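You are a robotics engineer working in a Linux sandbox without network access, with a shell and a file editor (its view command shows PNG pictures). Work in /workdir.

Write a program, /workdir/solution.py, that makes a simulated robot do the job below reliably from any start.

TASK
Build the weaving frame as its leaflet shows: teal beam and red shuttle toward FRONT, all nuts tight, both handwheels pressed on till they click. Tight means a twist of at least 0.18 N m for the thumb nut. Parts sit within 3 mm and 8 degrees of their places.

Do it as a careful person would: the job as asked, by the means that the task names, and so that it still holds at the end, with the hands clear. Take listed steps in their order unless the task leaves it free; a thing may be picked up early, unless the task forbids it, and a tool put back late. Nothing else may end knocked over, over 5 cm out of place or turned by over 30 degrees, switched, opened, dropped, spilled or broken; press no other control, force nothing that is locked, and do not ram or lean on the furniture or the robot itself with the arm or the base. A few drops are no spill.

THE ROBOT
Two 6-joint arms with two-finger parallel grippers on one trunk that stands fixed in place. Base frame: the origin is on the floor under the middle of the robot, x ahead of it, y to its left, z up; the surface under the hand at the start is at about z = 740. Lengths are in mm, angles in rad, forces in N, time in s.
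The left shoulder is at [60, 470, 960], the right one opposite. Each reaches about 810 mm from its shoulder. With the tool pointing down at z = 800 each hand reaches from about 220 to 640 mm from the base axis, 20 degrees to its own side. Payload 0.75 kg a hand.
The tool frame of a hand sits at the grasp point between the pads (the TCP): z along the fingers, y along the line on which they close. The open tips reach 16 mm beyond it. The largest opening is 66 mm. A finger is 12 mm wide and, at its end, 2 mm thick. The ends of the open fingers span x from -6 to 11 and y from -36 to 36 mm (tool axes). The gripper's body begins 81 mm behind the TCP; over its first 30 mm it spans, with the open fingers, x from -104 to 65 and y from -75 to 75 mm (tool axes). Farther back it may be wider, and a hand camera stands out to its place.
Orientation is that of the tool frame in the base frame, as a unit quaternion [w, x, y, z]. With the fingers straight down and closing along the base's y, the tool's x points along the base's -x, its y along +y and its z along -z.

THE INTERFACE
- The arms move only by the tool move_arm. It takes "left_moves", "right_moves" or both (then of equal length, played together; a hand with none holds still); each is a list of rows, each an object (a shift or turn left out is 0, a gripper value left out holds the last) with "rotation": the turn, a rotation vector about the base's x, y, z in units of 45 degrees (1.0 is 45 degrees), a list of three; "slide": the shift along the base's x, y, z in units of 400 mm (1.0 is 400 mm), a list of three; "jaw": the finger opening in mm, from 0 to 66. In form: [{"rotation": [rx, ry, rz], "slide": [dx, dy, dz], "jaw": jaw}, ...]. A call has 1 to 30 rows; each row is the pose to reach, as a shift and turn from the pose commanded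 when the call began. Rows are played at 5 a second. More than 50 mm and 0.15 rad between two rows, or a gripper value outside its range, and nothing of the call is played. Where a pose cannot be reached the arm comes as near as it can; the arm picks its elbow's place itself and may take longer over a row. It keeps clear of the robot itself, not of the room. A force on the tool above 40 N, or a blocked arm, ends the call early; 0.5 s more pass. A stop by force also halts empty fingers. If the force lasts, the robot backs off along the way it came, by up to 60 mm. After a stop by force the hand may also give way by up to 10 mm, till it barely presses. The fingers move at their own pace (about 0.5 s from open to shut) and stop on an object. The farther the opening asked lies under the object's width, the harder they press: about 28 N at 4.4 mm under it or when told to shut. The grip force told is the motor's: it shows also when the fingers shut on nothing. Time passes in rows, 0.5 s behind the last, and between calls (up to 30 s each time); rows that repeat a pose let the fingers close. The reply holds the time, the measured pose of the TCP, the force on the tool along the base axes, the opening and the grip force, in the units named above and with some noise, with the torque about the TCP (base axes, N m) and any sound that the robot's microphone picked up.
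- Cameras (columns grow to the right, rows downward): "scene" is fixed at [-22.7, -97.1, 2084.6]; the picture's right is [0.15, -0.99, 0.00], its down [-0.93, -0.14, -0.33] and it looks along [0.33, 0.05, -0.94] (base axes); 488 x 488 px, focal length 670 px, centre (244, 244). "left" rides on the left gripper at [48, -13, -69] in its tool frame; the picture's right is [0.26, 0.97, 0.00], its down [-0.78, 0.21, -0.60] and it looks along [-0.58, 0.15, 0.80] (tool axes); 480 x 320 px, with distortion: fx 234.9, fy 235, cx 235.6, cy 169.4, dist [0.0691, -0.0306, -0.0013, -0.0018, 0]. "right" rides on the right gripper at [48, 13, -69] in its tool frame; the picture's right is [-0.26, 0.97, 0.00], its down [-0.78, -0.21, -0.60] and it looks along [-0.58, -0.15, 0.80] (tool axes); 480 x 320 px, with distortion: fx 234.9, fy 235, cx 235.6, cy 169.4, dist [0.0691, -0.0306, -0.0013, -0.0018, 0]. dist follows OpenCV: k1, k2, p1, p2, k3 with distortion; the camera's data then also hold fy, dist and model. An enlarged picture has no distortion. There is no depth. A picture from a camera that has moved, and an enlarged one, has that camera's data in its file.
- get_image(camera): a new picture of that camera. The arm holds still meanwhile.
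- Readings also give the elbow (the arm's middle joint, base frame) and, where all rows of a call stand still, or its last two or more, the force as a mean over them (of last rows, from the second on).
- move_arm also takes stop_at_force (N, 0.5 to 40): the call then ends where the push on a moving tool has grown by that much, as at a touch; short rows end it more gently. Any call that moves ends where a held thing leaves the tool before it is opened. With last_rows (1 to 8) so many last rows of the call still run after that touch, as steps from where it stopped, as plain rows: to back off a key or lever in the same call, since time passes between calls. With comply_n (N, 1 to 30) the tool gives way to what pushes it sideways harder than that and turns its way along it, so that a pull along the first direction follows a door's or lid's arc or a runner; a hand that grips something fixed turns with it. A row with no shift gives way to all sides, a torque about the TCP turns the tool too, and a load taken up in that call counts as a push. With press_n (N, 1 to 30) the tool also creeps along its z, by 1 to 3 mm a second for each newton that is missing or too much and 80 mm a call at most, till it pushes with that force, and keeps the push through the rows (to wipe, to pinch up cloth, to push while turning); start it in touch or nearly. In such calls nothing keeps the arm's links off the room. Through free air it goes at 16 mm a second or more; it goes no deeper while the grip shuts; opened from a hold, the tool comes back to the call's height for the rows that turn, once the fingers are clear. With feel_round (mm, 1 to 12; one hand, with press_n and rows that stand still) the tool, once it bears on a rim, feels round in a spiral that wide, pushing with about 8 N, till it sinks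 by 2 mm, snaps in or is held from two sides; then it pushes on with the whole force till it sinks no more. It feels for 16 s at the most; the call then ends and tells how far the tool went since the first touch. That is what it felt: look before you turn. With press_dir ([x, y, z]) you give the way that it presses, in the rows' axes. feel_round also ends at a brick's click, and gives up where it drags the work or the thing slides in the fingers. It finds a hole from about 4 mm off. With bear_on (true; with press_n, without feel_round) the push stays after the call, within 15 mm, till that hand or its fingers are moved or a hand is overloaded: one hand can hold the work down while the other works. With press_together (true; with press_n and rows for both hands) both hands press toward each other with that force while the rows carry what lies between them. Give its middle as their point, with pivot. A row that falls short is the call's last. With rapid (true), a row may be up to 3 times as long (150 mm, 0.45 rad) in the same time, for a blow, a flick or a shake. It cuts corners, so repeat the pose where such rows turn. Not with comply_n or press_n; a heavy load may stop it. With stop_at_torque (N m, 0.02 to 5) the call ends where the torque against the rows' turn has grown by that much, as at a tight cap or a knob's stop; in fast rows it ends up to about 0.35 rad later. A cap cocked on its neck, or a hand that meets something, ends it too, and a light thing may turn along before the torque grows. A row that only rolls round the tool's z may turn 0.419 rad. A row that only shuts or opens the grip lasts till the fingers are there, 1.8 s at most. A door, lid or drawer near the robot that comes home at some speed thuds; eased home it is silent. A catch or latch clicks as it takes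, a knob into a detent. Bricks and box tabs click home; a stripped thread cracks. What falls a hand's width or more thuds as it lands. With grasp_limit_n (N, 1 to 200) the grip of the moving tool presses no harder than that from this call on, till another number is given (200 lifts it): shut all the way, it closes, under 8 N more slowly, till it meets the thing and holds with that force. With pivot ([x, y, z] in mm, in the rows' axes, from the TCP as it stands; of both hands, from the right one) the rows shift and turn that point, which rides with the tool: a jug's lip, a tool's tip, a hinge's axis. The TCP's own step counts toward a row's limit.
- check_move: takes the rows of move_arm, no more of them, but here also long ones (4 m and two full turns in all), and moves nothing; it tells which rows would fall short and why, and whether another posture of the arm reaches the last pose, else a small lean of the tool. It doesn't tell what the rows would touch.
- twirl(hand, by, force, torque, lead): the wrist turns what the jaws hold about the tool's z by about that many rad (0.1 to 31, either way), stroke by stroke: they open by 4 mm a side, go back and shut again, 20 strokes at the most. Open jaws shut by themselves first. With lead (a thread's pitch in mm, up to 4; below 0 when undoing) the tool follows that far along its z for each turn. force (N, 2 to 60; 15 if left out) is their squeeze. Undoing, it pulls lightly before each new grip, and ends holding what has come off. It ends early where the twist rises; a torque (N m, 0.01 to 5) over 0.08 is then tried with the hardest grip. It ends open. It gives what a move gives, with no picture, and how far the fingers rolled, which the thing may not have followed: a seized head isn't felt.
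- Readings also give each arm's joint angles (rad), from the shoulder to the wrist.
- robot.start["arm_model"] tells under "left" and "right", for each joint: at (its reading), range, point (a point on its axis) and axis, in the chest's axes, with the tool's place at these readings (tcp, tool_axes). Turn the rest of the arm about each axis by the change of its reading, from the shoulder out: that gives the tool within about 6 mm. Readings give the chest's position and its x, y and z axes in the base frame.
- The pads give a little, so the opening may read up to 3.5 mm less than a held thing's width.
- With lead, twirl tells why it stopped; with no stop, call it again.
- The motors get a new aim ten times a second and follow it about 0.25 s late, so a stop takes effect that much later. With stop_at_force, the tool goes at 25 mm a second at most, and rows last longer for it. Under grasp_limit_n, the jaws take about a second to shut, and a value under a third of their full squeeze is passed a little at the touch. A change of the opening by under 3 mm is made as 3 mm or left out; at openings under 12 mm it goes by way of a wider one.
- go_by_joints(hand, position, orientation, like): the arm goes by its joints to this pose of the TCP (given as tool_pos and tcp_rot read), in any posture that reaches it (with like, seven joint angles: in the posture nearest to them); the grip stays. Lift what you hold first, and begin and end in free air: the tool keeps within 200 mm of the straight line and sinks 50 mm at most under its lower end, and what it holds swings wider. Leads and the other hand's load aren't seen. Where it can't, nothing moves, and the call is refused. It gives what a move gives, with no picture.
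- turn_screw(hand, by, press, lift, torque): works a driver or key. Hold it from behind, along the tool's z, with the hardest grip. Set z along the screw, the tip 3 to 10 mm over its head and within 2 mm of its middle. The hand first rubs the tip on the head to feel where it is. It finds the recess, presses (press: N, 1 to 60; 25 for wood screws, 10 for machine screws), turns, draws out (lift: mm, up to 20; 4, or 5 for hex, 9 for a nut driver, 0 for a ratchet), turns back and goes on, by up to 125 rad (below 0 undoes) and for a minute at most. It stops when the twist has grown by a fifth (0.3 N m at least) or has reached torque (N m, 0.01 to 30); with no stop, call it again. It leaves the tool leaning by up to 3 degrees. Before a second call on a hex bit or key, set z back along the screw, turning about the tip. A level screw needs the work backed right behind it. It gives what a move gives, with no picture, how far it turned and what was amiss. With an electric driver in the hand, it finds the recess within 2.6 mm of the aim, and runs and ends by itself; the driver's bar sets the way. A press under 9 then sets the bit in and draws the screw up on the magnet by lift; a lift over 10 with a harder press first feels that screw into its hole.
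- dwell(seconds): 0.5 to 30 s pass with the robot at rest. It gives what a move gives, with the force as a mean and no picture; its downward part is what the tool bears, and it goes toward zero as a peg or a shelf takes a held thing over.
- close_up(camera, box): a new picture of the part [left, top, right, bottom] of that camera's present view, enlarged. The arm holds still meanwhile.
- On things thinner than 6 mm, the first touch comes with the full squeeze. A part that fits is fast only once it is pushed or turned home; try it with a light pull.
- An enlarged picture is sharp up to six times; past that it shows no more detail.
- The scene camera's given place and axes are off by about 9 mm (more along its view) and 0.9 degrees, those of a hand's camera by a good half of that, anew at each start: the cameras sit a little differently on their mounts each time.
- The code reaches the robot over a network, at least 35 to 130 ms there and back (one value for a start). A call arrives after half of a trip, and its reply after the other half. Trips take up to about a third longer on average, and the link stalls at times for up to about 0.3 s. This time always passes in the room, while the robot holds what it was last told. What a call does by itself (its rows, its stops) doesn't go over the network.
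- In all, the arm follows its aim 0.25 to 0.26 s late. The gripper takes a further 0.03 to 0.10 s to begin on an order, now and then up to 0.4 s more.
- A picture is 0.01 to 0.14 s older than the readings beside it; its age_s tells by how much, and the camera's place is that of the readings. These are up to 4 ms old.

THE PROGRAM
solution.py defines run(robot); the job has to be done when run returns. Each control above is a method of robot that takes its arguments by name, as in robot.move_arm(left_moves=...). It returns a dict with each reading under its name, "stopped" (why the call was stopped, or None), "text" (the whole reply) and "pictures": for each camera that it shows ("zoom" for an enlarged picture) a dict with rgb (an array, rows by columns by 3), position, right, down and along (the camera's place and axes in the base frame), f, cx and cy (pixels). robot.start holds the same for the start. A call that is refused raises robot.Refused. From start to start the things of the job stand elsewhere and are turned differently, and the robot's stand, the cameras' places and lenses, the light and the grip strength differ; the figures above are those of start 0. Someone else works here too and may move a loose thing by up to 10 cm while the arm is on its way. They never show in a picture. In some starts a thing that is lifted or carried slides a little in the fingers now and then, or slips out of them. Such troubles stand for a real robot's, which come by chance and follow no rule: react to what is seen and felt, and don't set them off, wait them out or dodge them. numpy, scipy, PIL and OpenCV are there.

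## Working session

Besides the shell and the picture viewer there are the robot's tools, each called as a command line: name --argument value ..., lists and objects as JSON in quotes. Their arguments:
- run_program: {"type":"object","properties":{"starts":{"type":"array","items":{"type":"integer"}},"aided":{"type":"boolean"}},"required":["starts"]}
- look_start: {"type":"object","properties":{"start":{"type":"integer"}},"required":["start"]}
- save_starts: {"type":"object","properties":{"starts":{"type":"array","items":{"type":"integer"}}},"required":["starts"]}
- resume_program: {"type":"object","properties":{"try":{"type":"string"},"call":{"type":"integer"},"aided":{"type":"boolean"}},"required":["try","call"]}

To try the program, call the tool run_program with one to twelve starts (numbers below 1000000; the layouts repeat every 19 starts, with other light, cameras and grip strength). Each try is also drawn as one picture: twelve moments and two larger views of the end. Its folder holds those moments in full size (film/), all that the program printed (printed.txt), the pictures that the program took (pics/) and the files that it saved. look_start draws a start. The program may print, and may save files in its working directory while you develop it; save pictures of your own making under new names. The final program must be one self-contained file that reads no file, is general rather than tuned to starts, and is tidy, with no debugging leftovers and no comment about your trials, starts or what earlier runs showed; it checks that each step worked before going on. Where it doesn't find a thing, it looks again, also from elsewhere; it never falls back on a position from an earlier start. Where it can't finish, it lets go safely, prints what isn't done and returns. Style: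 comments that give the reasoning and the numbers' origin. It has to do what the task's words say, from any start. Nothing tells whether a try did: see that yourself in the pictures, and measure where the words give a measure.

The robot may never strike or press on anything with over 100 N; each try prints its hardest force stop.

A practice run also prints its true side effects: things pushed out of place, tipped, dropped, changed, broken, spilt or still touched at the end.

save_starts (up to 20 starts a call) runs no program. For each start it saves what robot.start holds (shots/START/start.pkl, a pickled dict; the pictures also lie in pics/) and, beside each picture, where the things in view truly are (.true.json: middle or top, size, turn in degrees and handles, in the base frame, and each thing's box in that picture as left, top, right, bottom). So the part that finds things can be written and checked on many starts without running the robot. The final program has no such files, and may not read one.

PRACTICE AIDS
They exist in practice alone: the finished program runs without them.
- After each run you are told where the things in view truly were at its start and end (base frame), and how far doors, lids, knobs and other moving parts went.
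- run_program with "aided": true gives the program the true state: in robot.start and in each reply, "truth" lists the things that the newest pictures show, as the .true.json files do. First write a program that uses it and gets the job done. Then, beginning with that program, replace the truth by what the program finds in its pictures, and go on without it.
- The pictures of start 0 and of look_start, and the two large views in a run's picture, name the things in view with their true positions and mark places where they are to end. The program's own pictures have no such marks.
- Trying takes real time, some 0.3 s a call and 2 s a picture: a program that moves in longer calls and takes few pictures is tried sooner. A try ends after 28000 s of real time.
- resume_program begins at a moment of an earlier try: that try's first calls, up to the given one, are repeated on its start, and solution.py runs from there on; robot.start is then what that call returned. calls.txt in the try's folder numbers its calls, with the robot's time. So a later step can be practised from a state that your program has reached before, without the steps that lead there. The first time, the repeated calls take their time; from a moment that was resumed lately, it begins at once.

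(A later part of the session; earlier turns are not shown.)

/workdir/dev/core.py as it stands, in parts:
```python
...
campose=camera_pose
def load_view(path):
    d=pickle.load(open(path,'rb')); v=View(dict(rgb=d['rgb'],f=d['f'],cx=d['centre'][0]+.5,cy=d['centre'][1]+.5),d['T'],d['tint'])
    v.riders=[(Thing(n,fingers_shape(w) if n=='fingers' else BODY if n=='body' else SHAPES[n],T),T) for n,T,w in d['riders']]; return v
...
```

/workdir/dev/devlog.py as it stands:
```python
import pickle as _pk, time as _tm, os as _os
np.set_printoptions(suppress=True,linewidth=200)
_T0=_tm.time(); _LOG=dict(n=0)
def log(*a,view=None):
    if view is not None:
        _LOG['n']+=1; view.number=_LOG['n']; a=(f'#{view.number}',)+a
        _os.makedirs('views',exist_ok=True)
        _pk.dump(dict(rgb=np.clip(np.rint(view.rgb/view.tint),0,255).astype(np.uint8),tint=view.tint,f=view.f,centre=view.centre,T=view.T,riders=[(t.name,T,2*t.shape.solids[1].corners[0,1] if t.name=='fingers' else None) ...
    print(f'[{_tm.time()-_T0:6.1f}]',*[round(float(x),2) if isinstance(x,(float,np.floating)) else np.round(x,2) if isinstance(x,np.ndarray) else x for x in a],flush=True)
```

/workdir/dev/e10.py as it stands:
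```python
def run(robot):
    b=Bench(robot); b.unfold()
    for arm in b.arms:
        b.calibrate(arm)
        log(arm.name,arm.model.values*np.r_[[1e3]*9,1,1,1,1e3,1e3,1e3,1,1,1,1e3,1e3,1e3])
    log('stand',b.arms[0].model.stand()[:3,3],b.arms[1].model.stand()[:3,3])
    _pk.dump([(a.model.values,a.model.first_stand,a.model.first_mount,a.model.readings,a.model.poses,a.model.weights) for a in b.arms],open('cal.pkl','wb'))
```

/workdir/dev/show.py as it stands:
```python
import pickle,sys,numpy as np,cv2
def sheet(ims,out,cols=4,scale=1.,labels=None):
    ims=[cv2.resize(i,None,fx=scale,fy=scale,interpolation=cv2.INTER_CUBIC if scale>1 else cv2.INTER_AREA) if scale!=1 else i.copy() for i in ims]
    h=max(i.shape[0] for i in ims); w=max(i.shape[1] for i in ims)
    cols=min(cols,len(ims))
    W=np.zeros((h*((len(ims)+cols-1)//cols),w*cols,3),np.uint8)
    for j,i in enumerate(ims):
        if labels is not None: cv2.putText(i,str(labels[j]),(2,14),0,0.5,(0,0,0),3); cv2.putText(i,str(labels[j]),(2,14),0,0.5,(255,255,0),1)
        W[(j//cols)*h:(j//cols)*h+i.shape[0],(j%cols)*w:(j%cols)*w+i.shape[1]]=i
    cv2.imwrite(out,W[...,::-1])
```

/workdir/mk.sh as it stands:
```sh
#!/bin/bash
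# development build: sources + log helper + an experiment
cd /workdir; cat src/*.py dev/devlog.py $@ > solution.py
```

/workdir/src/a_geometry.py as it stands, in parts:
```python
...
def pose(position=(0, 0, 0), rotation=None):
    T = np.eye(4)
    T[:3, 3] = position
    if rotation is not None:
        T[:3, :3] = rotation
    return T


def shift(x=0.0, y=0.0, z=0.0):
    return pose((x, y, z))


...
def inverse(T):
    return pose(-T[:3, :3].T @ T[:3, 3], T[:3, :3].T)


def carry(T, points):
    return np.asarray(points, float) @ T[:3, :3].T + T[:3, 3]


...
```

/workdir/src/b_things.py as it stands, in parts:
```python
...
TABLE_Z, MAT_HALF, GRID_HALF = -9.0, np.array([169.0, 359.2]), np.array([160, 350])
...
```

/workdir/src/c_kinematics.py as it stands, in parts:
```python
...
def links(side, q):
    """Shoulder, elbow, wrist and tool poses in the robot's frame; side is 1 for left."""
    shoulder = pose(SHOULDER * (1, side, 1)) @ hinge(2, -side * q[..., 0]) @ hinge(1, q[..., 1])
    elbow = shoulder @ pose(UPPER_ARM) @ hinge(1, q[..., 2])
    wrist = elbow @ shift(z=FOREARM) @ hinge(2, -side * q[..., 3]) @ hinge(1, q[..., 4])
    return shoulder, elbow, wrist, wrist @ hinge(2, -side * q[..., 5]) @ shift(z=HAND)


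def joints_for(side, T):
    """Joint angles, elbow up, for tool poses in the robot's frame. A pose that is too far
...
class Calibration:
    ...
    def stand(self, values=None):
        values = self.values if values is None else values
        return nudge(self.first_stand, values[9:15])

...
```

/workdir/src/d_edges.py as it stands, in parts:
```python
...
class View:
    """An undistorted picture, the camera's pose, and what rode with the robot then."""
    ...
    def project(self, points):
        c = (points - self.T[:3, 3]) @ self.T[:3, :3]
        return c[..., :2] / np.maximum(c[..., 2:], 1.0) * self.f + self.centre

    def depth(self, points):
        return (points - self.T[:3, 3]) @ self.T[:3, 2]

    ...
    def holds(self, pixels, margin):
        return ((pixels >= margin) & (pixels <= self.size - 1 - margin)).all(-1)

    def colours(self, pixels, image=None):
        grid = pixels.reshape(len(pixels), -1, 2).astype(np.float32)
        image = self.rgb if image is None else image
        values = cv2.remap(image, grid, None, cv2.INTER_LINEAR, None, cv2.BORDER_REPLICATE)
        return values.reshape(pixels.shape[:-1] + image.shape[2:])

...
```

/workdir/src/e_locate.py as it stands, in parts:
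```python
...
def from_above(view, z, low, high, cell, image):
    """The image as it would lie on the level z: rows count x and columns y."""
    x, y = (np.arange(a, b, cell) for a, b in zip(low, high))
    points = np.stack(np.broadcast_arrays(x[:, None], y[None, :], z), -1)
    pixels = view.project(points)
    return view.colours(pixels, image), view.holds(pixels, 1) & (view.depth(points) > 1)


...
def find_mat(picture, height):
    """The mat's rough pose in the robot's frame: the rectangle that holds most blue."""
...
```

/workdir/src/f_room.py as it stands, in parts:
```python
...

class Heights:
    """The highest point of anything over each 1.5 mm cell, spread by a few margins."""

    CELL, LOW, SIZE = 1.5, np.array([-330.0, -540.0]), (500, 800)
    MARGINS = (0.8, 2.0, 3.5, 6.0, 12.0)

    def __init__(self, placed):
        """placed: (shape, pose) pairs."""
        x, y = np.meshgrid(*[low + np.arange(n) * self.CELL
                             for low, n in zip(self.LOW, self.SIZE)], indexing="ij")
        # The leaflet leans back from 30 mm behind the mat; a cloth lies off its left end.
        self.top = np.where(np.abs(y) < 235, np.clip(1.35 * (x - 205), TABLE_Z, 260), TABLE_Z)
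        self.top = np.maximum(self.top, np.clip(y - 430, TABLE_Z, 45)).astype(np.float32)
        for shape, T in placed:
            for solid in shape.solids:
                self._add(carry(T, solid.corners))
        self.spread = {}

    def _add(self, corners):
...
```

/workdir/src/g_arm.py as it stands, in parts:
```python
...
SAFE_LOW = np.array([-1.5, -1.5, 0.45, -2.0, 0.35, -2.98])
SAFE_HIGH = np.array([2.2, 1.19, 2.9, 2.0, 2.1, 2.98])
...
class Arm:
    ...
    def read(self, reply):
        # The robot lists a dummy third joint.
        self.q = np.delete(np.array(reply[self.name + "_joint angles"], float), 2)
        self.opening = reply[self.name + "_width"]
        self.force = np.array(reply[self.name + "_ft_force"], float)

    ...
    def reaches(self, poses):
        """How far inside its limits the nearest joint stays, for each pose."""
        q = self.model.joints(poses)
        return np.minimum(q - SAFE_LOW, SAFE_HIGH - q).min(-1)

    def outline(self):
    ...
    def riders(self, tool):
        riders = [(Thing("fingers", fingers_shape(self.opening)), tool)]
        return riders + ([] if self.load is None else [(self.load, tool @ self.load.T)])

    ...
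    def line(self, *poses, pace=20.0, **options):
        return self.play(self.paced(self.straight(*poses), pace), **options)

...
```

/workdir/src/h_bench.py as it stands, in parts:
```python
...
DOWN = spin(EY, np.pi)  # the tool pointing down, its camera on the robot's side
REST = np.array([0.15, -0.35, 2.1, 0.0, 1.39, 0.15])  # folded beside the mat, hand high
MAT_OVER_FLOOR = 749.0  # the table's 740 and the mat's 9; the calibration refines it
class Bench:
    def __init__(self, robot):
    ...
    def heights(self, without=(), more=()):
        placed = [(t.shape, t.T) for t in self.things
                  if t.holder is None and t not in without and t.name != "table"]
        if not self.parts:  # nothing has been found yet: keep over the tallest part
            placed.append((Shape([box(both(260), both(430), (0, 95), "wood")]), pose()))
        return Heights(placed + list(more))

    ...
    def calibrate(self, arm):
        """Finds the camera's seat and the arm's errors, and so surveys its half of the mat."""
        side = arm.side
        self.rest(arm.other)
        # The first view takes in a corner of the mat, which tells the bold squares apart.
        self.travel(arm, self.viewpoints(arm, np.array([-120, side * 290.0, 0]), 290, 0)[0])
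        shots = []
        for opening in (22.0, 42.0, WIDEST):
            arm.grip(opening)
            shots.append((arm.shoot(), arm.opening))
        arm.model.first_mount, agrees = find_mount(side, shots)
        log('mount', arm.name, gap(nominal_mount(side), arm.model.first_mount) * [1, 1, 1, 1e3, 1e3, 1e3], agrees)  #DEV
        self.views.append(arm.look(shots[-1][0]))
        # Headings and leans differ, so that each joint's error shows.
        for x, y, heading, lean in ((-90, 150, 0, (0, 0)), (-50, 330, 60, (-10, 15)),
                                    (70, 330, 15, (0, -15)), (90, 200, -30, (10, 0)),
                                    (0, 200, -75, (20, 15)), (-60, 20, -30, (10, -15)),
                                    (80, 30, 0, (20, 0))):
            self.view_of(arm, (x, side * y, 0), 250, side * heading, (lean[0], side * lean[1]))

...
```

run_program --starts '[0,14]'

```text
start 0: the program ran to its end; ended at 60 s after 44 calls; force stops 0; side effects: none; picture: runs/010_start0/film.png
truly, at the start (base frame, mm): frame base middle [515.0, -30.0, 790.0], turned -90.0 degrees; frame side middle [520.0, 125.0, 771.0], turned -91.0 degrees; frame side middle [520.0, 187.0, 771.0], turned -89.0 degrees; teal cloth beam middle [507.0, -282.0, 771.0], turned 0.0 degrees; cream warp beam middle [573.0, -282.0, 771.0], turned 0.0 degrees; bearing cap middle [462.0, 250.0, 760.0], turned 6.0 degrees; bearing cap middle [563.0, 339.0, 754.0], turned 9.0 degrees; bearing cap middle [549.0, 87.0, 756.0], turned -85.0 degrees; bearing cap middle [611.0, 277.0, 760.0], turned 0.0 degrees; heddle middle [628.0, -275.0, 796.0], turned -90.0 degrees; shed stick middle [452.0, -275.0, 773.0], turned -90.0 degrees; red stick shuttle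 middle [405.0, -275.0, 773.0], turned -90.0 degrees; handwheel middle [346.0, -180.0, 772.0], turned -161.0 degrees; handwheel middle [346.0, -250.0, 772.0], turned -161.0 degrees; thumb nut middle [355.0, 240.0, 757.0], turned -90.0 degrees; thumb nut middle [355.0, 178.0, 757.0], turned -90.0 degrees
truly, at the end (base frame, mm): frame base middle [515.0, -30.0, 790.0], turned -90.0 degrees; frame side middle [520.0, 125.0, 771.0], turned -91.0 degrees; frame side middle [520.0, 187.0, 771.0], turned -89.0 degrees; teal cloth beam middle [507.0, -282.0, 771.0], turned 0.0 degrees; cream warp beam middle [573.0, -282.0, 771.0], turned 0.0 degrees; bearing cap middle [462.0, 250.0, 760.0], turned 6.0 degrees; bearing cap middle [563.0, 339.0, 754.0], turned 9.0 degrees; bearing cap middle [549.0, 87.0, 756.0], turned -85.0 degrees; bearing cap middle [611.0, 277.0, 760.0], turned 0.0 degrees; heddle middle [628.0, -275.0, 796.0], turned -90.0 degrees; shed stick middle [452.0, -275.0, 773.0], turned -90.0 degrees; red stick shuttle middle [405.0, -275.0, 773.0], turned -90.0 degrees; handwheel middle [346.0, -180.0, 772.0], turned -161.0 degrees; handwheel middle [346.0, -250.0, 772.0], turned -161.0 degrees; thumb nut middle [355.0, 240.0, 757.0], turned -90.0 degrees; thumb nut middle [355.0, 178.0, 757.0], turned -90.0 degrees
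[   8.6] mount left [-0.89  1.02  0.82  0.34 -9.85 -3.35] 0.89
[   8.8] #1 look left True [ 0.4 10.8 -0.3  2.4 -3.1 -7.4] 0
[  11.8] #2 look left True [-0.  -0.   0.3 -2.1  0.4  0.4] 0
[  15.3] #3 look left True [-0.2  0.  -0.5  3.7 -1.5 -1. ] 1
[  19.0] #4 look left True [ 0.4 -1.3 -0.4  2.7  4.1  0.8] 1
[  22.3] #5 look left True [ 0.3 -0.9  0.2  1.2  1.  -0.1] 1
[  26.0] #6 look left True [-0.2  0.3  0.2 -1.8  0.9 -1. ] 1
[  29.3] #7 look left True [-0.1  0.6 -0.1 -2.1  0.7  0.2] 2
[  32.3] #8 look left True [-0.   0.6  0.4 -1.7  0.6 -0.9] 2
[  32.3] left [ 3.15 -0.53 -0.4  -9.   -1.32 -2.   -2.29 -0.24 -0.17 -3.53  8.8   1.57 -1.89  3.86  1.01 -0.14 -0.08 -0.14  2.94 -0.28  0.55]
[  42.5] mount right [-4.78 -7.1   3.6  -5.7  -0.05 -2.27] 0.96
[  42.7] #9 look right True [  4.    7.6  -0.5 -42.   10.7  16.4] 1
[  45.6] #10 look right True [-0.7  0.3 -0.3 -1.9 -1.4  0.2] 1
[  48.9] #11 look right True [-0.6 -1.6  0.9  5.9 -4.3  0.4] 2
[  52.1] #12 look right True [ 0.4  0.6 -0.4  3.   3.6  1.8] 1
[  54.7] #13 look right True [-0.1  0.1  0.3 -1.1  1.  -0.6] 1
[  57.7] #14 look right True [-0.5  0.4 -0.3 -1.6 -1.9  0.3] 2
[  60.8] #15 look right True [ 0.   0.  -0.1  0.6 -1.2  0.2] 0
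[  63.5] #16 look right True [ 0.3  0.   0.1 -0.9  0.3 -0.8] 0
[  63.5] right [  2.69   6.06  -2.1  -31.74  30.39   5.42  -0.75  -0.39   0.07   5.89   8.83  -1.09  -1.21  -3.92   8.41  -0.28   0.04   0.02  -2.16   0.46  -0.27]
[  63.5] stand [-483.53   28.8  -747.43] [-474.11   28.83 -750.09]

start 14: the program crashed; ended at 48 s after 37 calls; force stops 1, the hardest at 47 N; side effects: none; picture: runs/010_start14/film.png
truly, at the start (base frame, mm): frame base middle [465.0, 20.0, 790.0], turned -90.0 degrees; frame side middle [470.0, 175.0, 771.0], turned -91.0 degrees; frame side middle [470.0, 237.0, 771.0], turned -89.0 degrees; teal cloth beam middle [457.0, -232.0, 771.0], turned 0.0 degrees; cream warp beam middle [523.0, -232.0, 771.0], turned 0.0 degrees; bearing cap middle [417.0, 401.0, 747.0], turned 90.0 degrees; bearing cap middle [543.0, 399.0, 747.0], turned -109.0 degrees; bearing cap middle [345.0, 380.0, 752.0], turned -159.0 degrees; bearing cap middle [610.0, 310.0, 751.0], turned 170.0 degrees; heddle middle [578.0, -225.0, 796.0], turned -90.0 degrees; shed stick middle [402.0, -225.0, 773.0], turned -90.0 degrees; red stick shuttle middle [355.0, -225.0, 773.0], turned -90.0 degrees; handwheel middle [296.0, -130.0, 772.0], turned -161.0 degrees; handwheel middle [296.0, -200.0, 772.0], turned -161.0 degrees; thumb nut middle [305.0, 290.0, 757.0], turned -90.0 degrees; thumb nut middle [305.0, 228.0, 757.0], turned -90.0 degrees
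truly, at the end (base frame, mm): frame base middle [465.0, 20.0, 790.0], turned -90.0 degrees; frame side middle [470.0, 175.0, 771.0], turned -91.0 degrees; frame side middle [470.0, 237.0, 771.0], turned -89.0 degrees; teal cloth beam middle [457.0, -232.0, 771.0], turned 0.0 degrees; cream warp beam middle [523.0, -232.0, 771.0], turned 0.0 degrees; bearing cap middle [417.0, 401.0, 747.0], turned 90.0 degrees; bearing cap middle [543.0, 399.0, 747.0], turned -109.0 degrees; bearing cap middle [345.0, 380.0, 752.0], turned -159.0 degrees; bearing cap middle [610.0, 310.0, 751.0], turned 170.0 degrees; heddle middle [578.0, -225.0, 796.0], turned -90.0 degrees; shed stick middle [402.0, -225.0, 773.0], turned -90.0 degrees; red stick shuttle middle [355.0, -225.0, 773.0], turned -90.0 degrees; handwheel middle [296.0, -130.0, 772.0], turned -161.0 degrees; handwheel middle [296.0, -200.0, 772.0], turned -161.0 degrees; thumb nut middle [305.0, 290.0, 757.0], turned -90.0 degrees; thumb nut middle [305.0, 228.0, 757.0], turned -90.0 degrees
[   8.4] mount left [-5.27 -1.29  6.34 -3.39  6.34  3.72] 0.9
[   8.6] #1 look left True [ 15.3  -3.4   2.3 -39.2  36.3  23.7] 2
[  11.5] #2 look left True [ 2.3  1.2  0.   0.9 -0.9 -0.8] 1
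[  15.0] #3 look left True [-0.1 -0.1  0.2 -1.  -1.9 -0.8] 0
[  18.8] #4 look left True [ 0.2  0.4  0.4 -2.8  2.4 -0.2] 1
[  22.0] #5 look left True [-0.7 -0.9  0.1  0.8 -2.6  0.7] 2
[  25.5] #6 look left True [-0.3  0.2  0.1 -3.  -2.9 -1. ] 2
[  28.8] #7 look left True [-0.2  0.5 -0.4 -1.6 -1.6 -0.1] 2
[  32.0] #8 look left True [ 0.2  0.   0.4 -0.4 -1.   0.3] 1
[  32.0] left [-16.71  -3.15   9.8   55.18   0.34 -13.22   0.06   0.82  -2.    19.71  -2.54   1.05  -0.91  -2.01  -0.12  -0.02  -0.06  -0.08   1.72  -0.02   0.41]
[  41.9] mount right [-1.6  -0.07  1.03 10.7   5.13 -1.31] 0.97
[  42.0] #9 look right True [14.3 -5.9  3.1 44.4 26.5 19. ] 3
[  44.9] #10 look right True [ -2.   -1.   -0.8   1.5 -12.6  -0.1] 13
[  48.3] #11 look right True [-0.5 -3.1 -0.4  5.6  6.3  0.9] 6
[  51.9] #12 look right True [-2.2 -3.4 -0.3  3.5  1.   0.3] 10
[  52.8] travel clock: 48.0
left_tool_pos: [305.9, 426.2, 1014.9]
left_tcp_rot: [0.004, -0.003, 1.0, -0.008]
left_ft_force: [0.5, -0.4, 0.6]
left_wrist_torque: [0.04, 0.04, 0.05]
left_width: 65.7
left_finger_force: 0.0
left_joint angles: [0.164, -0.356, 0.0, 2.086, 0.014, 1.401, 0.168]
left_elbow: [11.8, 478.1, 126 [-0.38 -0.22  0.4   0.28 -0.11  0.3 ]
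Traceback (most recent call last):
  File "solution.py", line 1293, in run
    b.calibrate(arm)
    ~~~~~~~~~~~^^^^^
  File "solution.py", line 1272, in calibrate
    self.view_of(arm, (x, side * y, 0), 250, side * heading, (lean[0], side * lean[1]))
    ~~~~~~~~~~~~^^^^^^^^^^^^^^^^^^^^^^^^^^^^^^^^^^^^^^^^^^^^^^^^^^^^^^^^^^^^^^^^^^^^^^^
  File "solution.py", line 1246, in view_of
    self.travel(arm, goals[0])
    ~~~~~~~~~~~^^^^^^^^^^^^^^^
  File "solution.py", line 1214, in travel
    raise Trouble(f"the {arm.name} arm was held up on its way")
<run_path>.Trouble: the right arm was held up on its way
```

```bash
cd /workdir; ls runs; cat runs/01*/printed.txt
```

```text
002_start0
003_start0
004_start0
005_start0
006_start0
007_start0
008_start0
009_start0
010_start0
010_start14
[   8.6] mount left [-0.89  1.02  0.82  0.34 -9.85 -3.35] 0.89
[   8.8] #1 look left True [ 0.4 10.8 -0.3  2.4 -3.1 -7.4] 0
[  11.8] #2 look left True [-0.  -0.   0.3 -2.1  0.4  0.4] 0
[  15.3] #3 look left True [-0.2  0.  -0.5  3.7 -1.5 -1. ] 1
[  19.0] #4 look left True [ 0.4 -1.3 -0.4  2.7  4.1  0.8] 1
[  22.3] #5 look left True [ 0.3 -0.9  0.2  1.2  1.  -0.1] 1
[  26.0] #6 look left True [-0.2  0.3  0.2 -1.8  0.9 -1. ] 1
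[  29.3] #7 look left True [-0.1  0.6 -0.1 -2.1  0.7  0.2] 2
[  32.3] #8 look left True [-0.   0.6  0.4 -1.7  0.6 -0.9] 2
[  32.3] left [ 3.15 -0.53 -0.4  -9.   -1.32 -2.   -2.29 -0.24 -0.17 -3.53  8.8   1.57 -1.89  3.86  1.01 -0.14 -0.08 -0.14  2.94 -0.28  0.55]
[  42.5] mount right [-4.78 -7.1   3.6  -5.7  -0.05 -2.27] 0.96
[  42.7] #9 look right True [  4.    7.6  -0.5 -42.   10.7  16.4] 1
[  45.6] #10 look right True [-0.7  0.3 -0.3 -1.9 -1.4  0.2] 1
[  48.9] #11 look right True [-0.6 -1.6  0.9  5.9 -4.3  0.4] 2
[  52.1] #12 look right True [ 0.4  0.6 -0.4  3.   3.6  1.8] 1
[  54.7] #13 look right True [-0.1  0.1  0.3 -1.1  1.  -0.6] 1
[  57.7] #14 look right True [-0.5  0.4 -0.3 -1.6 -1.9  0.3] 2
[  60.8] #15 look right True [ 0.   0.  -0.1  0.6 -1.2  0.2] 0
[  63.5] #16 look right True [ 0.3  0.   0.1 -0.9  0.3 -0.8] 0
[  63.5] right [  2.69   6.06  -2.1  -31.74  30.39   5.42  -0.75  -0.39   0.07   5.89   8.83  -1.09  -1.21  -3.92   8.41  -0.28   0.04   0.02  -2.16   0.46  -0.27]
[  63.5] stand [-483.53   28.8  -747.43] [-474.11   28.83 -750.09]
[   8.4] mount left [-5.27 -1.29  6.34 -3.39  6.34  3.72] 0.9
[   8.6] #1 look left True [ 15.3  -3.4   2.3 -39.2  36.3  23.7] 2
[  11.5] #2 look left True [ 2.3  1.2  0.   0.9 -0.9 -0.8] 1
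[  15.0] #3 look left True [-0.1 -0.1  0.2 -1.  -1.9 -0.8] 0
[  18.8] #4 look left True [ 0.2  0.4  0.4 -2.8  2.4 -0.2] 1
[  22.0] #5 look left True [-0.7 -0.9  0.1  0.8 -2.6  0.7] 2
[  25.5] #6 look left True [-0.3  0.2  0.1 -3.  -2.9 -1. ] 2
[  28.8] #7 look left True [-0.2  0.5 -0.4 -1.6 -1.6 -0.1] 2
[  32.0] #8 look left True [ 0.2  0.   0.4 -0.4 -1.   0.3] 1
[  32.0] left [-16.71  -3.15   9.8   55.18   0.34 -13.22   0.06   0.82  -2.    19.71  -2.54   1.05  -0.91  -2.01  -0.12  -0.02  -0.06  -0.08   1.72  -0.02   0.41]
[  41.9] mount right [-1.6  -0.07  1.03 10.7   5.13 -1.31] 0.97
[  42.0] #9 look right True [14.3 -5.9  3.1 44.4 26.5 19. ] 3
[  44.9] #10 look right True [ -2.   -1.   -0.8   1.5 -12.6  -0.1] 13
[  48.3] #11 look right True [-0.5 -3.1 -0.4  5.6  6.3  0.9] 6
[  51.9] #12 look right True [-2.2 -3.4 -0.3  3.5  1.   0.3] 10
[  52.8] travel clock: 48.0
left_tool_pos: [305.9, 426.2, 1014.9]
left_tcp_rot: [0.004, -0.003, 1.0, -0.008]
left_ft_force: [0.5, -0.4, 0.6]
left_wrist_torque: [0.04, 0.04, 0.05]
left_width: 65.7
left_finger_force: 0.0
left_joint angles: [0.164, -0.356, 0.0, 2.086, 0.014, 1.401, 0.168]
left_elbow: [11.8, 478.1, 126 [-0.38 -0.22  0.4   0.28 -0.11  0.3 ]
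Traceback (most recent call last):
  File "solution.py", line 1293, in run
    b.calibrate(arm)
    ~~~~~~~~~~~^^^^^
  File "solution.py", line 1272, in calibrate
    self.view_of(arm, (x, side * y, 0), 250, side * heading, (lean[0], side * lean[1]))
    ~~~~~~~~~~~~^^^^^^^^^^^^^^^^^^^^^^^^^^^^^^^^^^^^^^^^^^^^^^^^^^^^^^^^^^^^^^^^^^^^^^^
  File "solution.py", line 1246, in view_of
    self.travel(arm, goals[0])
    ~~~~~~~~~~~^^^^^^^^^^^^^^^
  File "solution.py", line 1214, in travel
    raise Trouble(f"the {arm.name} arm was held up on its way")
<run_path>.Trouble: the right arm was held up on its way
```

```bash
cd /workdir; tail -5 runs/010_start14/calls.txt | cut -c1-400; ls runs/010_start14/film; cd dev; python -c "
from core import *
v=load_view('../runs/010_start14/views/012.pkl'); print(v.riders[0][1].round(2))
T=shift(431,21,749)@v.riders[0][1]; print(joints_for(-1,T), [L[:3,3].round() for L in links(-1,joints_for(-1,T))])
"
```

```text
33 43.9 s move_arm
34 43.9 s close_up
35 46.8 s move_arm
36 46.9 s close_up
37 48.0 s move_arm
00_0s.png
01_5s.png
02_11s.png
03_11s.png
04_17s.png
05_23s.png
06_29s.png
07_35s.png
08_40s.png
09_40s.png
10_47s.png
11_48s.png
[[  -0.94    0.32   -0.13   54.27]
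 [   0.28    0.92    0.26 -353.12]
 [   0.21    0.21   -0.96  173.45]
 [   0.      0.      0.      1.  ]]
[0.18606561 0.41473448 1.48559564 0.29676853 1.33635959 0.41364742] [array([  60., -470.,  960.]), array([ 233., -437., 1210.]), array([ 512., -385., 1113.]), array([ 485., -332.,  922.])]
```

View /workdir/runs/010_start14/film.png

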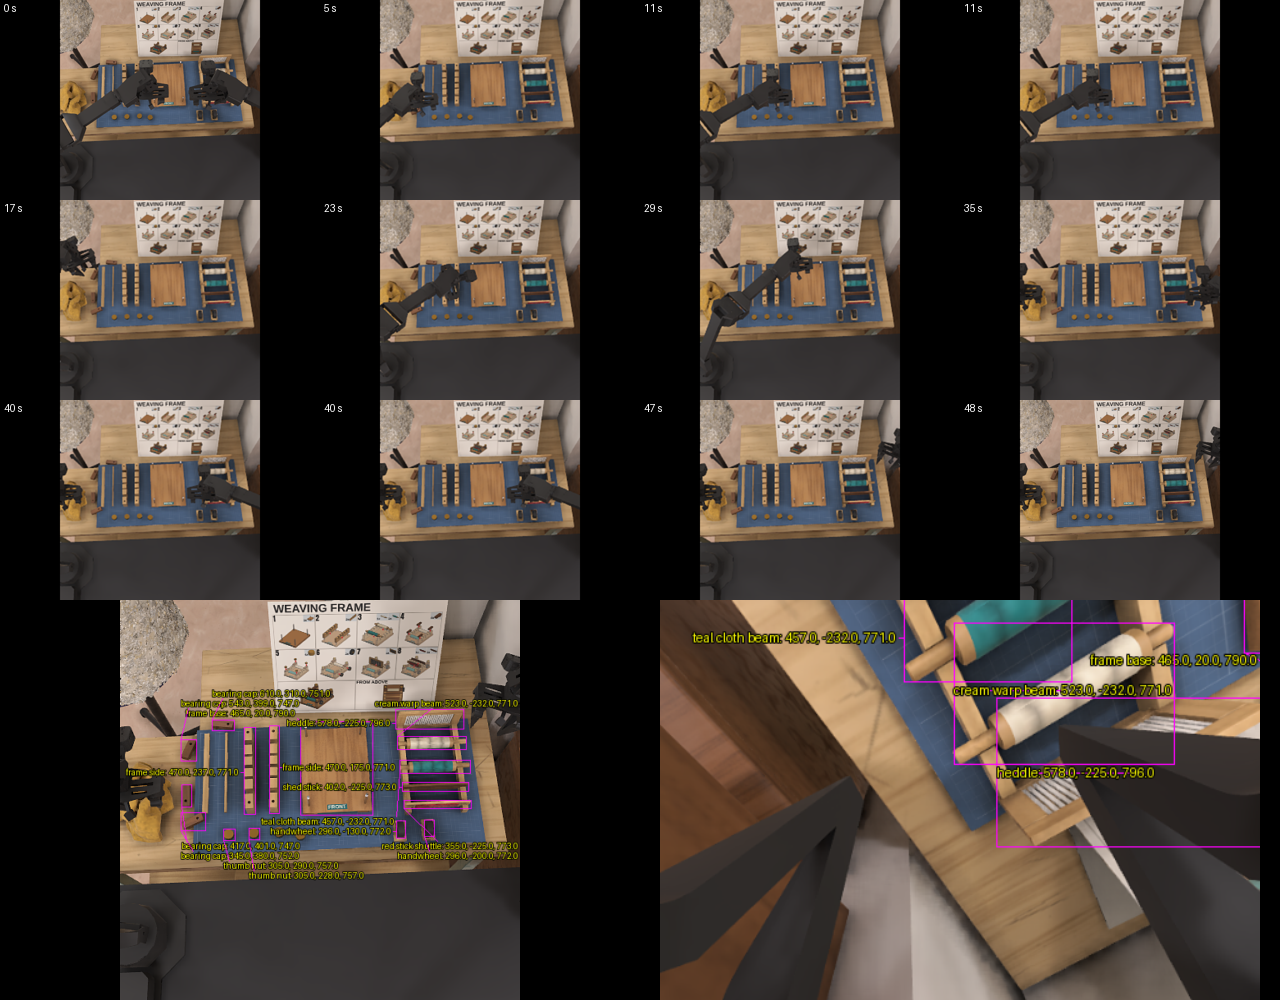

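```bash
cd /workdir; python -c "
import cv2,pickle,numpy as np,sys
sys.path.insert(0,'dev')
from show import sheet
ims=[cv2.imread(f'runs/010_start14/film/{n}')[...,::-1] for n in ('10_47s.png','11_48s.png')]
ims+=[pickle.load(open(f'shots/{s}/start.pkl','rb'))['pictures']['scene']['rgb'] for s in (5,9,11,12,13,8)]
sheet([np.ascontiguousarray(i) for i in ims],'pics/a.png',4,1)
"
```

```text
(no output)
```

View /workdir/pics/a.png

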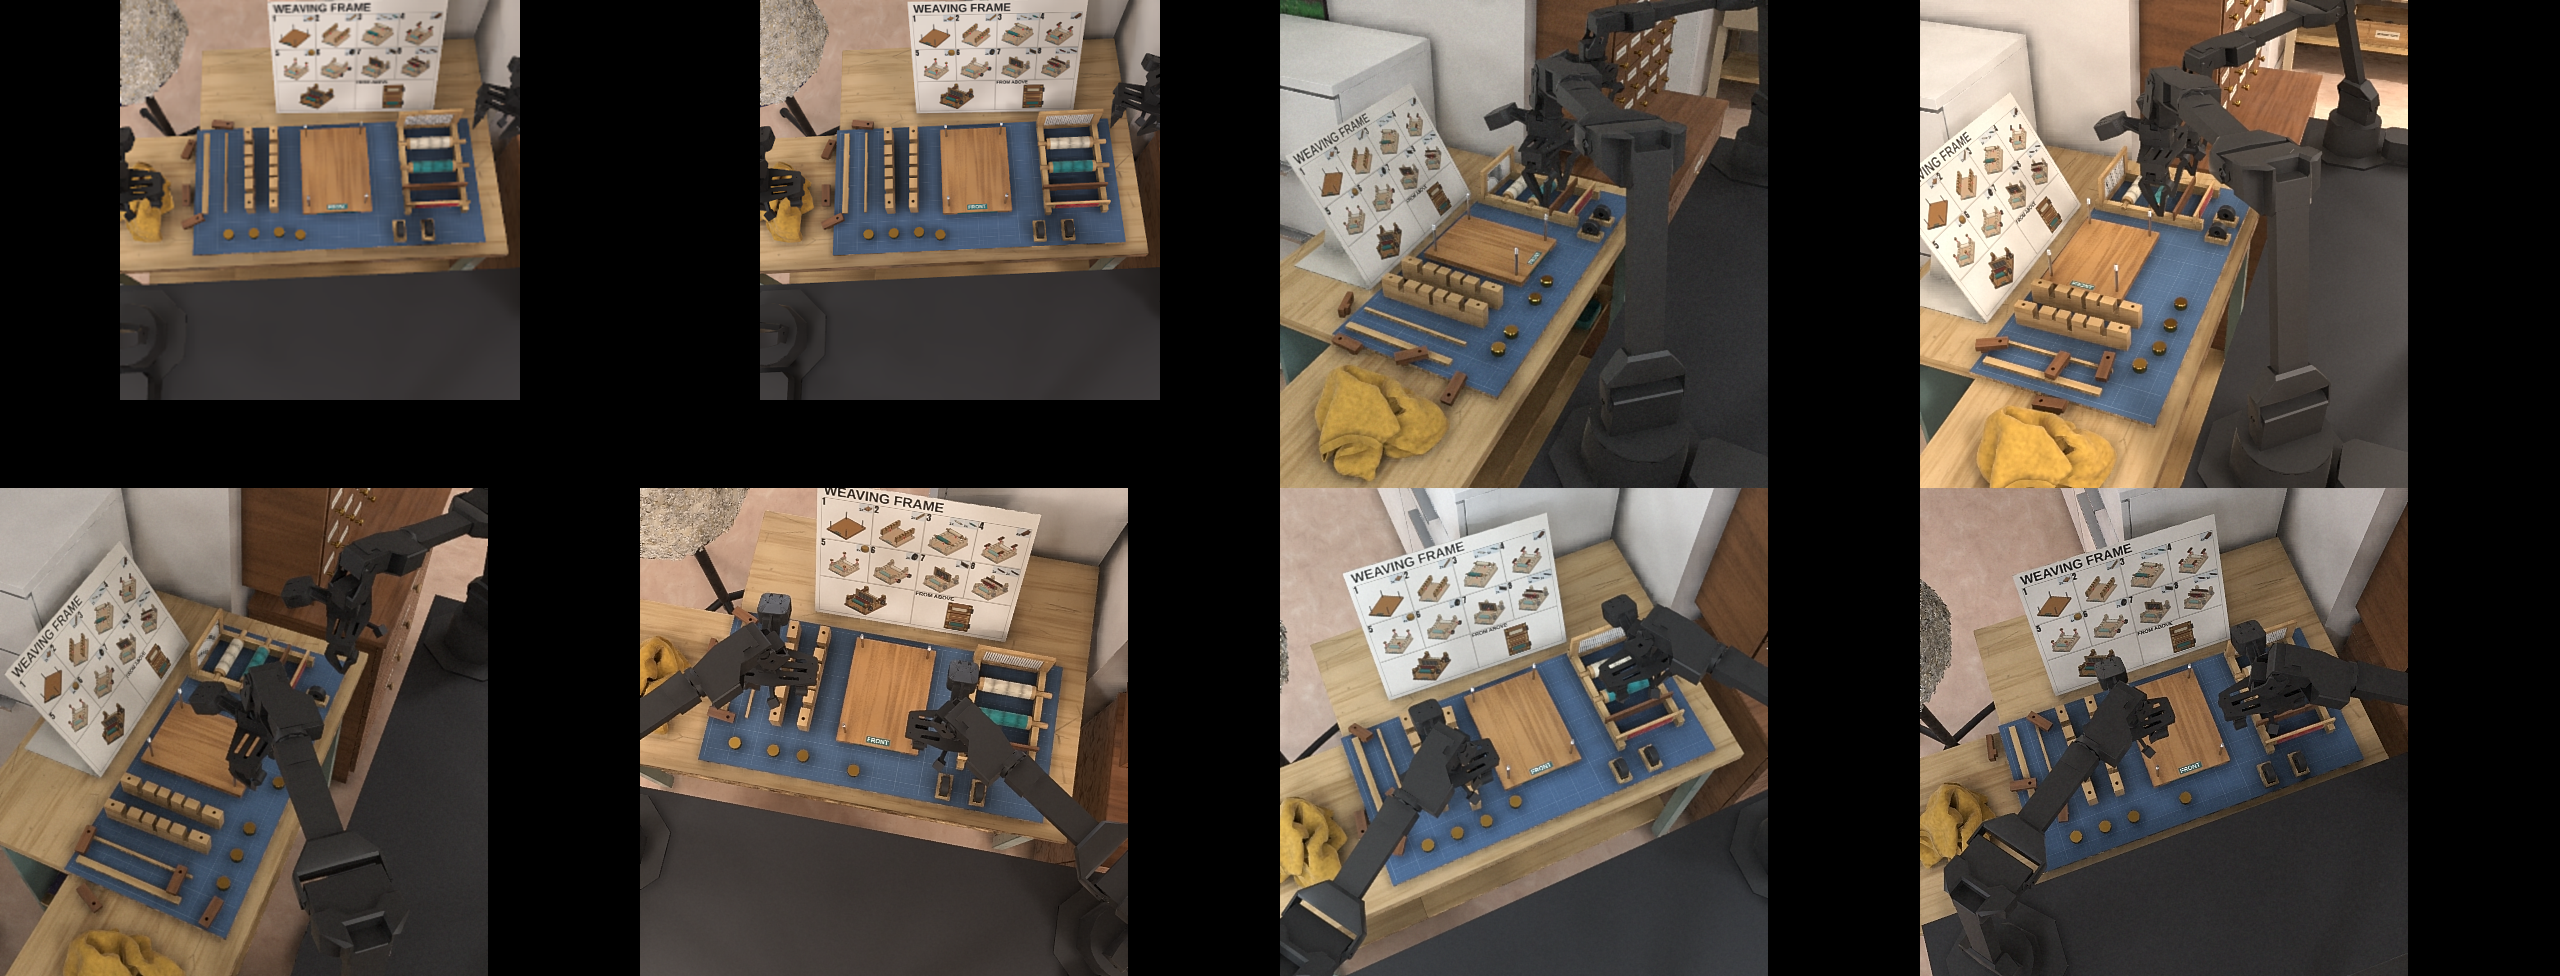

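```bash
cd /workdir/dev; cat > t13.py <<'EOF'
from core import *
ims=[]
for s in (5,9,11):
    d=pickle.load(open(f'/workdir/shots/{s}/start.pkl','rb')); p=d['pictures']['scene']
    h=[t for c in('scene','right') for t in json.load(open(f'/workdir/shots/{s}/pics/000_{c}.true.json'))['things'] if t['name']=='heddle'][0]['centre']
    T=find_mat(p,749); v=View(p,inverse(T)@campose(p))
    im,ok=from_above(v,-9,(-260,-520),(520,640),2.5,p['rgb'])
    # elevation on plane y=-460
    X=np.stack(np.broadcast_arrays(np.arange(500,-400,-1.5)[None,:],-460,np.arange(600,-200,-1.5)[:,None]),-1).astype(float)
    im=v.colours(v.project(X),(255*(p['rgb']/255.)**.7).astype(np.uint8))*v.holds(v.project(X),0)[...,None]; im=np.ascontiguousarray(im.astype(np.uint8))
    for x in range(-300,500,100): cv2.line(im,(int((500-x)/1.5),0),(int((500-x)/1.5),999),(255,0,0) if x else (0,255,0),1)
    for z in range(-100,600,100): cv2.line(im,(0,int((600-z)/1.5)),(999,int((600-z)/1.5)),(255,0,0) if z else (0,255,0),1)
    ims.append(im)
for f in ('010_start14/views/009','010_start14/views/012','010_start0/views/009'):
    v=load_view(f'../runs/{f}.pkl'); im=np.clip(255*(v.rgb/255)**.7,0,255).astype(np.uint8)
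    im=cv2.resize(im,None,fx=1.25,fy=1.25)
    for y,c in((-420,(0,255,0)),(-460,(255,0,0)),(-500,(0,0,255))):
        X=np.c_[np.arange(-200,400,10.),np.full(60,y),np.full(60,-9)]
        for u in v.project(X)[v.depth(X)>10]: cv2.circle(im,tuple((u*1.25).astype(int).tolist()),1,c,-1)
    ims.append(im)
sheet(ims,'/workdir/pics/a.png',3,1)
EOF
python t13.py
```

```text
(no output)
```

View /workdir/pics/a.png

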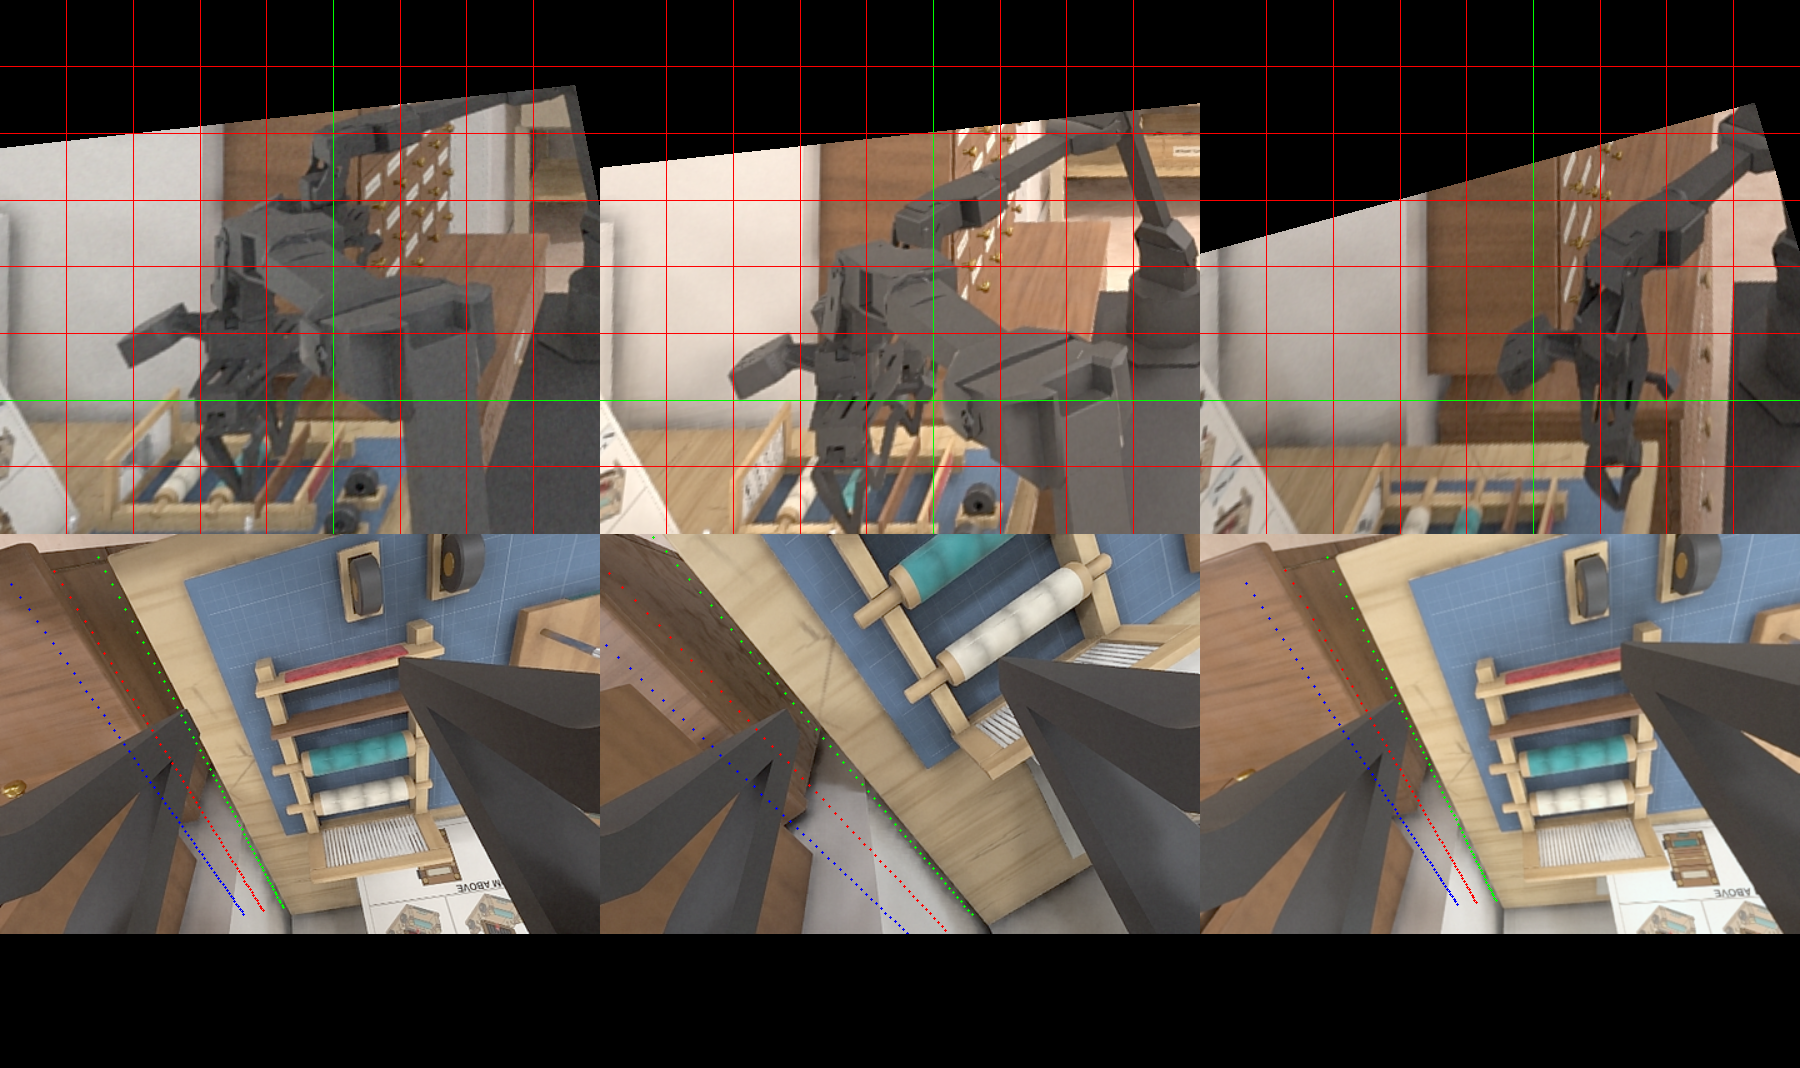

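```bash
cd /workdir; python - <<'EOF'
s=open('src/f_room.py').read()
s=s.replace('''    def __init__(self, placed):
        """placed: (shape, pose) pairs."""''','''    def __init__(self, stand, placed):
        """stand: the robot's pose. placed: (shape, pose) pairs."""''')
s=s.replace('''        self.top = np.maximum(self.top, np.clip(y - 430, TABLE_Z, 45)).astype(np.float32)
''','''        self.top = np.maximum(self.top, np.clip(y - 430, TABLE_Z, 45)).astype(np.float32)
        # A cupboard stands by the table's right end, and the arms' plate before its front.
        self.top[y < CUPBOARD[1]] = 60
        self.top[(y < CUPBOARD[1]) & (x > CUPBOARD[0])] = 2000
        self.top[(x - stand[0, 3]) * stand[0, 0] + (y - stand[1, 3]) * stand[1, 0] < 195] = 90
''')
s=s.replace('''class Heights:''','''CUPBOARD = (-65.0, -435.0)  # the near corner of its tall part, with 25 mm to spare


class Heights:''')
open('src/f_room.py','w').write(s)
s=open('src/h_bench.py').read()
s=s.replace("return Heights(placed + list(more))","return Heights(self.arms[0].model.stand(), placed + list(more))")
s=s.replace("REST = np.array([0.15, -0.35, 2.1, 0.0, 1.39, 0.15])","REST = np.array([0.5, -0.62, 2.2, 0.0, 1.56, 0.5])")
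s=s.replace("(-50, 330, 60, (-10, 15)),\n                                    (70, 330, 15, (0, -15))","(-50, 300, 60, (-10, 15)),\n                                    (70, 300, 15, (0, -15))")
open('src/h_bench.py','w').write(s)
s=open('src/g_arm.py').read()
s=s.replace('''        return np.minimum(q - SAFE_LOW, SAFE_HIGH - q).min(-1)
''','''        _, elbow, wrist, _ = links(self.side, q)
        forearm = carry(self.model.stand(), np.linspace(elbow[..., :3, 3], wrist[..., :3, 3], 6))
        fouls = ((forearm[..., 0] > CUPBOARD[0] - 25) & (forearm[..., 1] < CUPBOARD[1] + 25)).any(0)
        return np.minimum(q - SAFE_LOW, SAFE_HIGH - q).min(-1) - fouls * 9
''')
open('src/g_arm.py','w').write(s)
EOF
./mk.sh dev/e10.py; cd dev; python -c "
from core import *
print(links(1,REST)[3].round(1))
"
```

```text
[[  -1.     0.     0.   213.4]
 [  -0.     1.    -0.   386.2]
 [  -0.    -0.    -1.  1036.5]
 [   0.     0.     0.     1. ]]
```

```bash
cd /workdir; python - <<'EOF'
s=open('dev/devlog.py').read()
s=s.replace("for x in a],flush=True)","for x in a],flush=True,file=_LOGF)").replace("_T0=","_LOGF=open('log.txt','w'); _T0=")
open('dev/devlog.py','w').write(s)
EOF
./mk.sh dev/e10.py
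```

```text
(no output)
```

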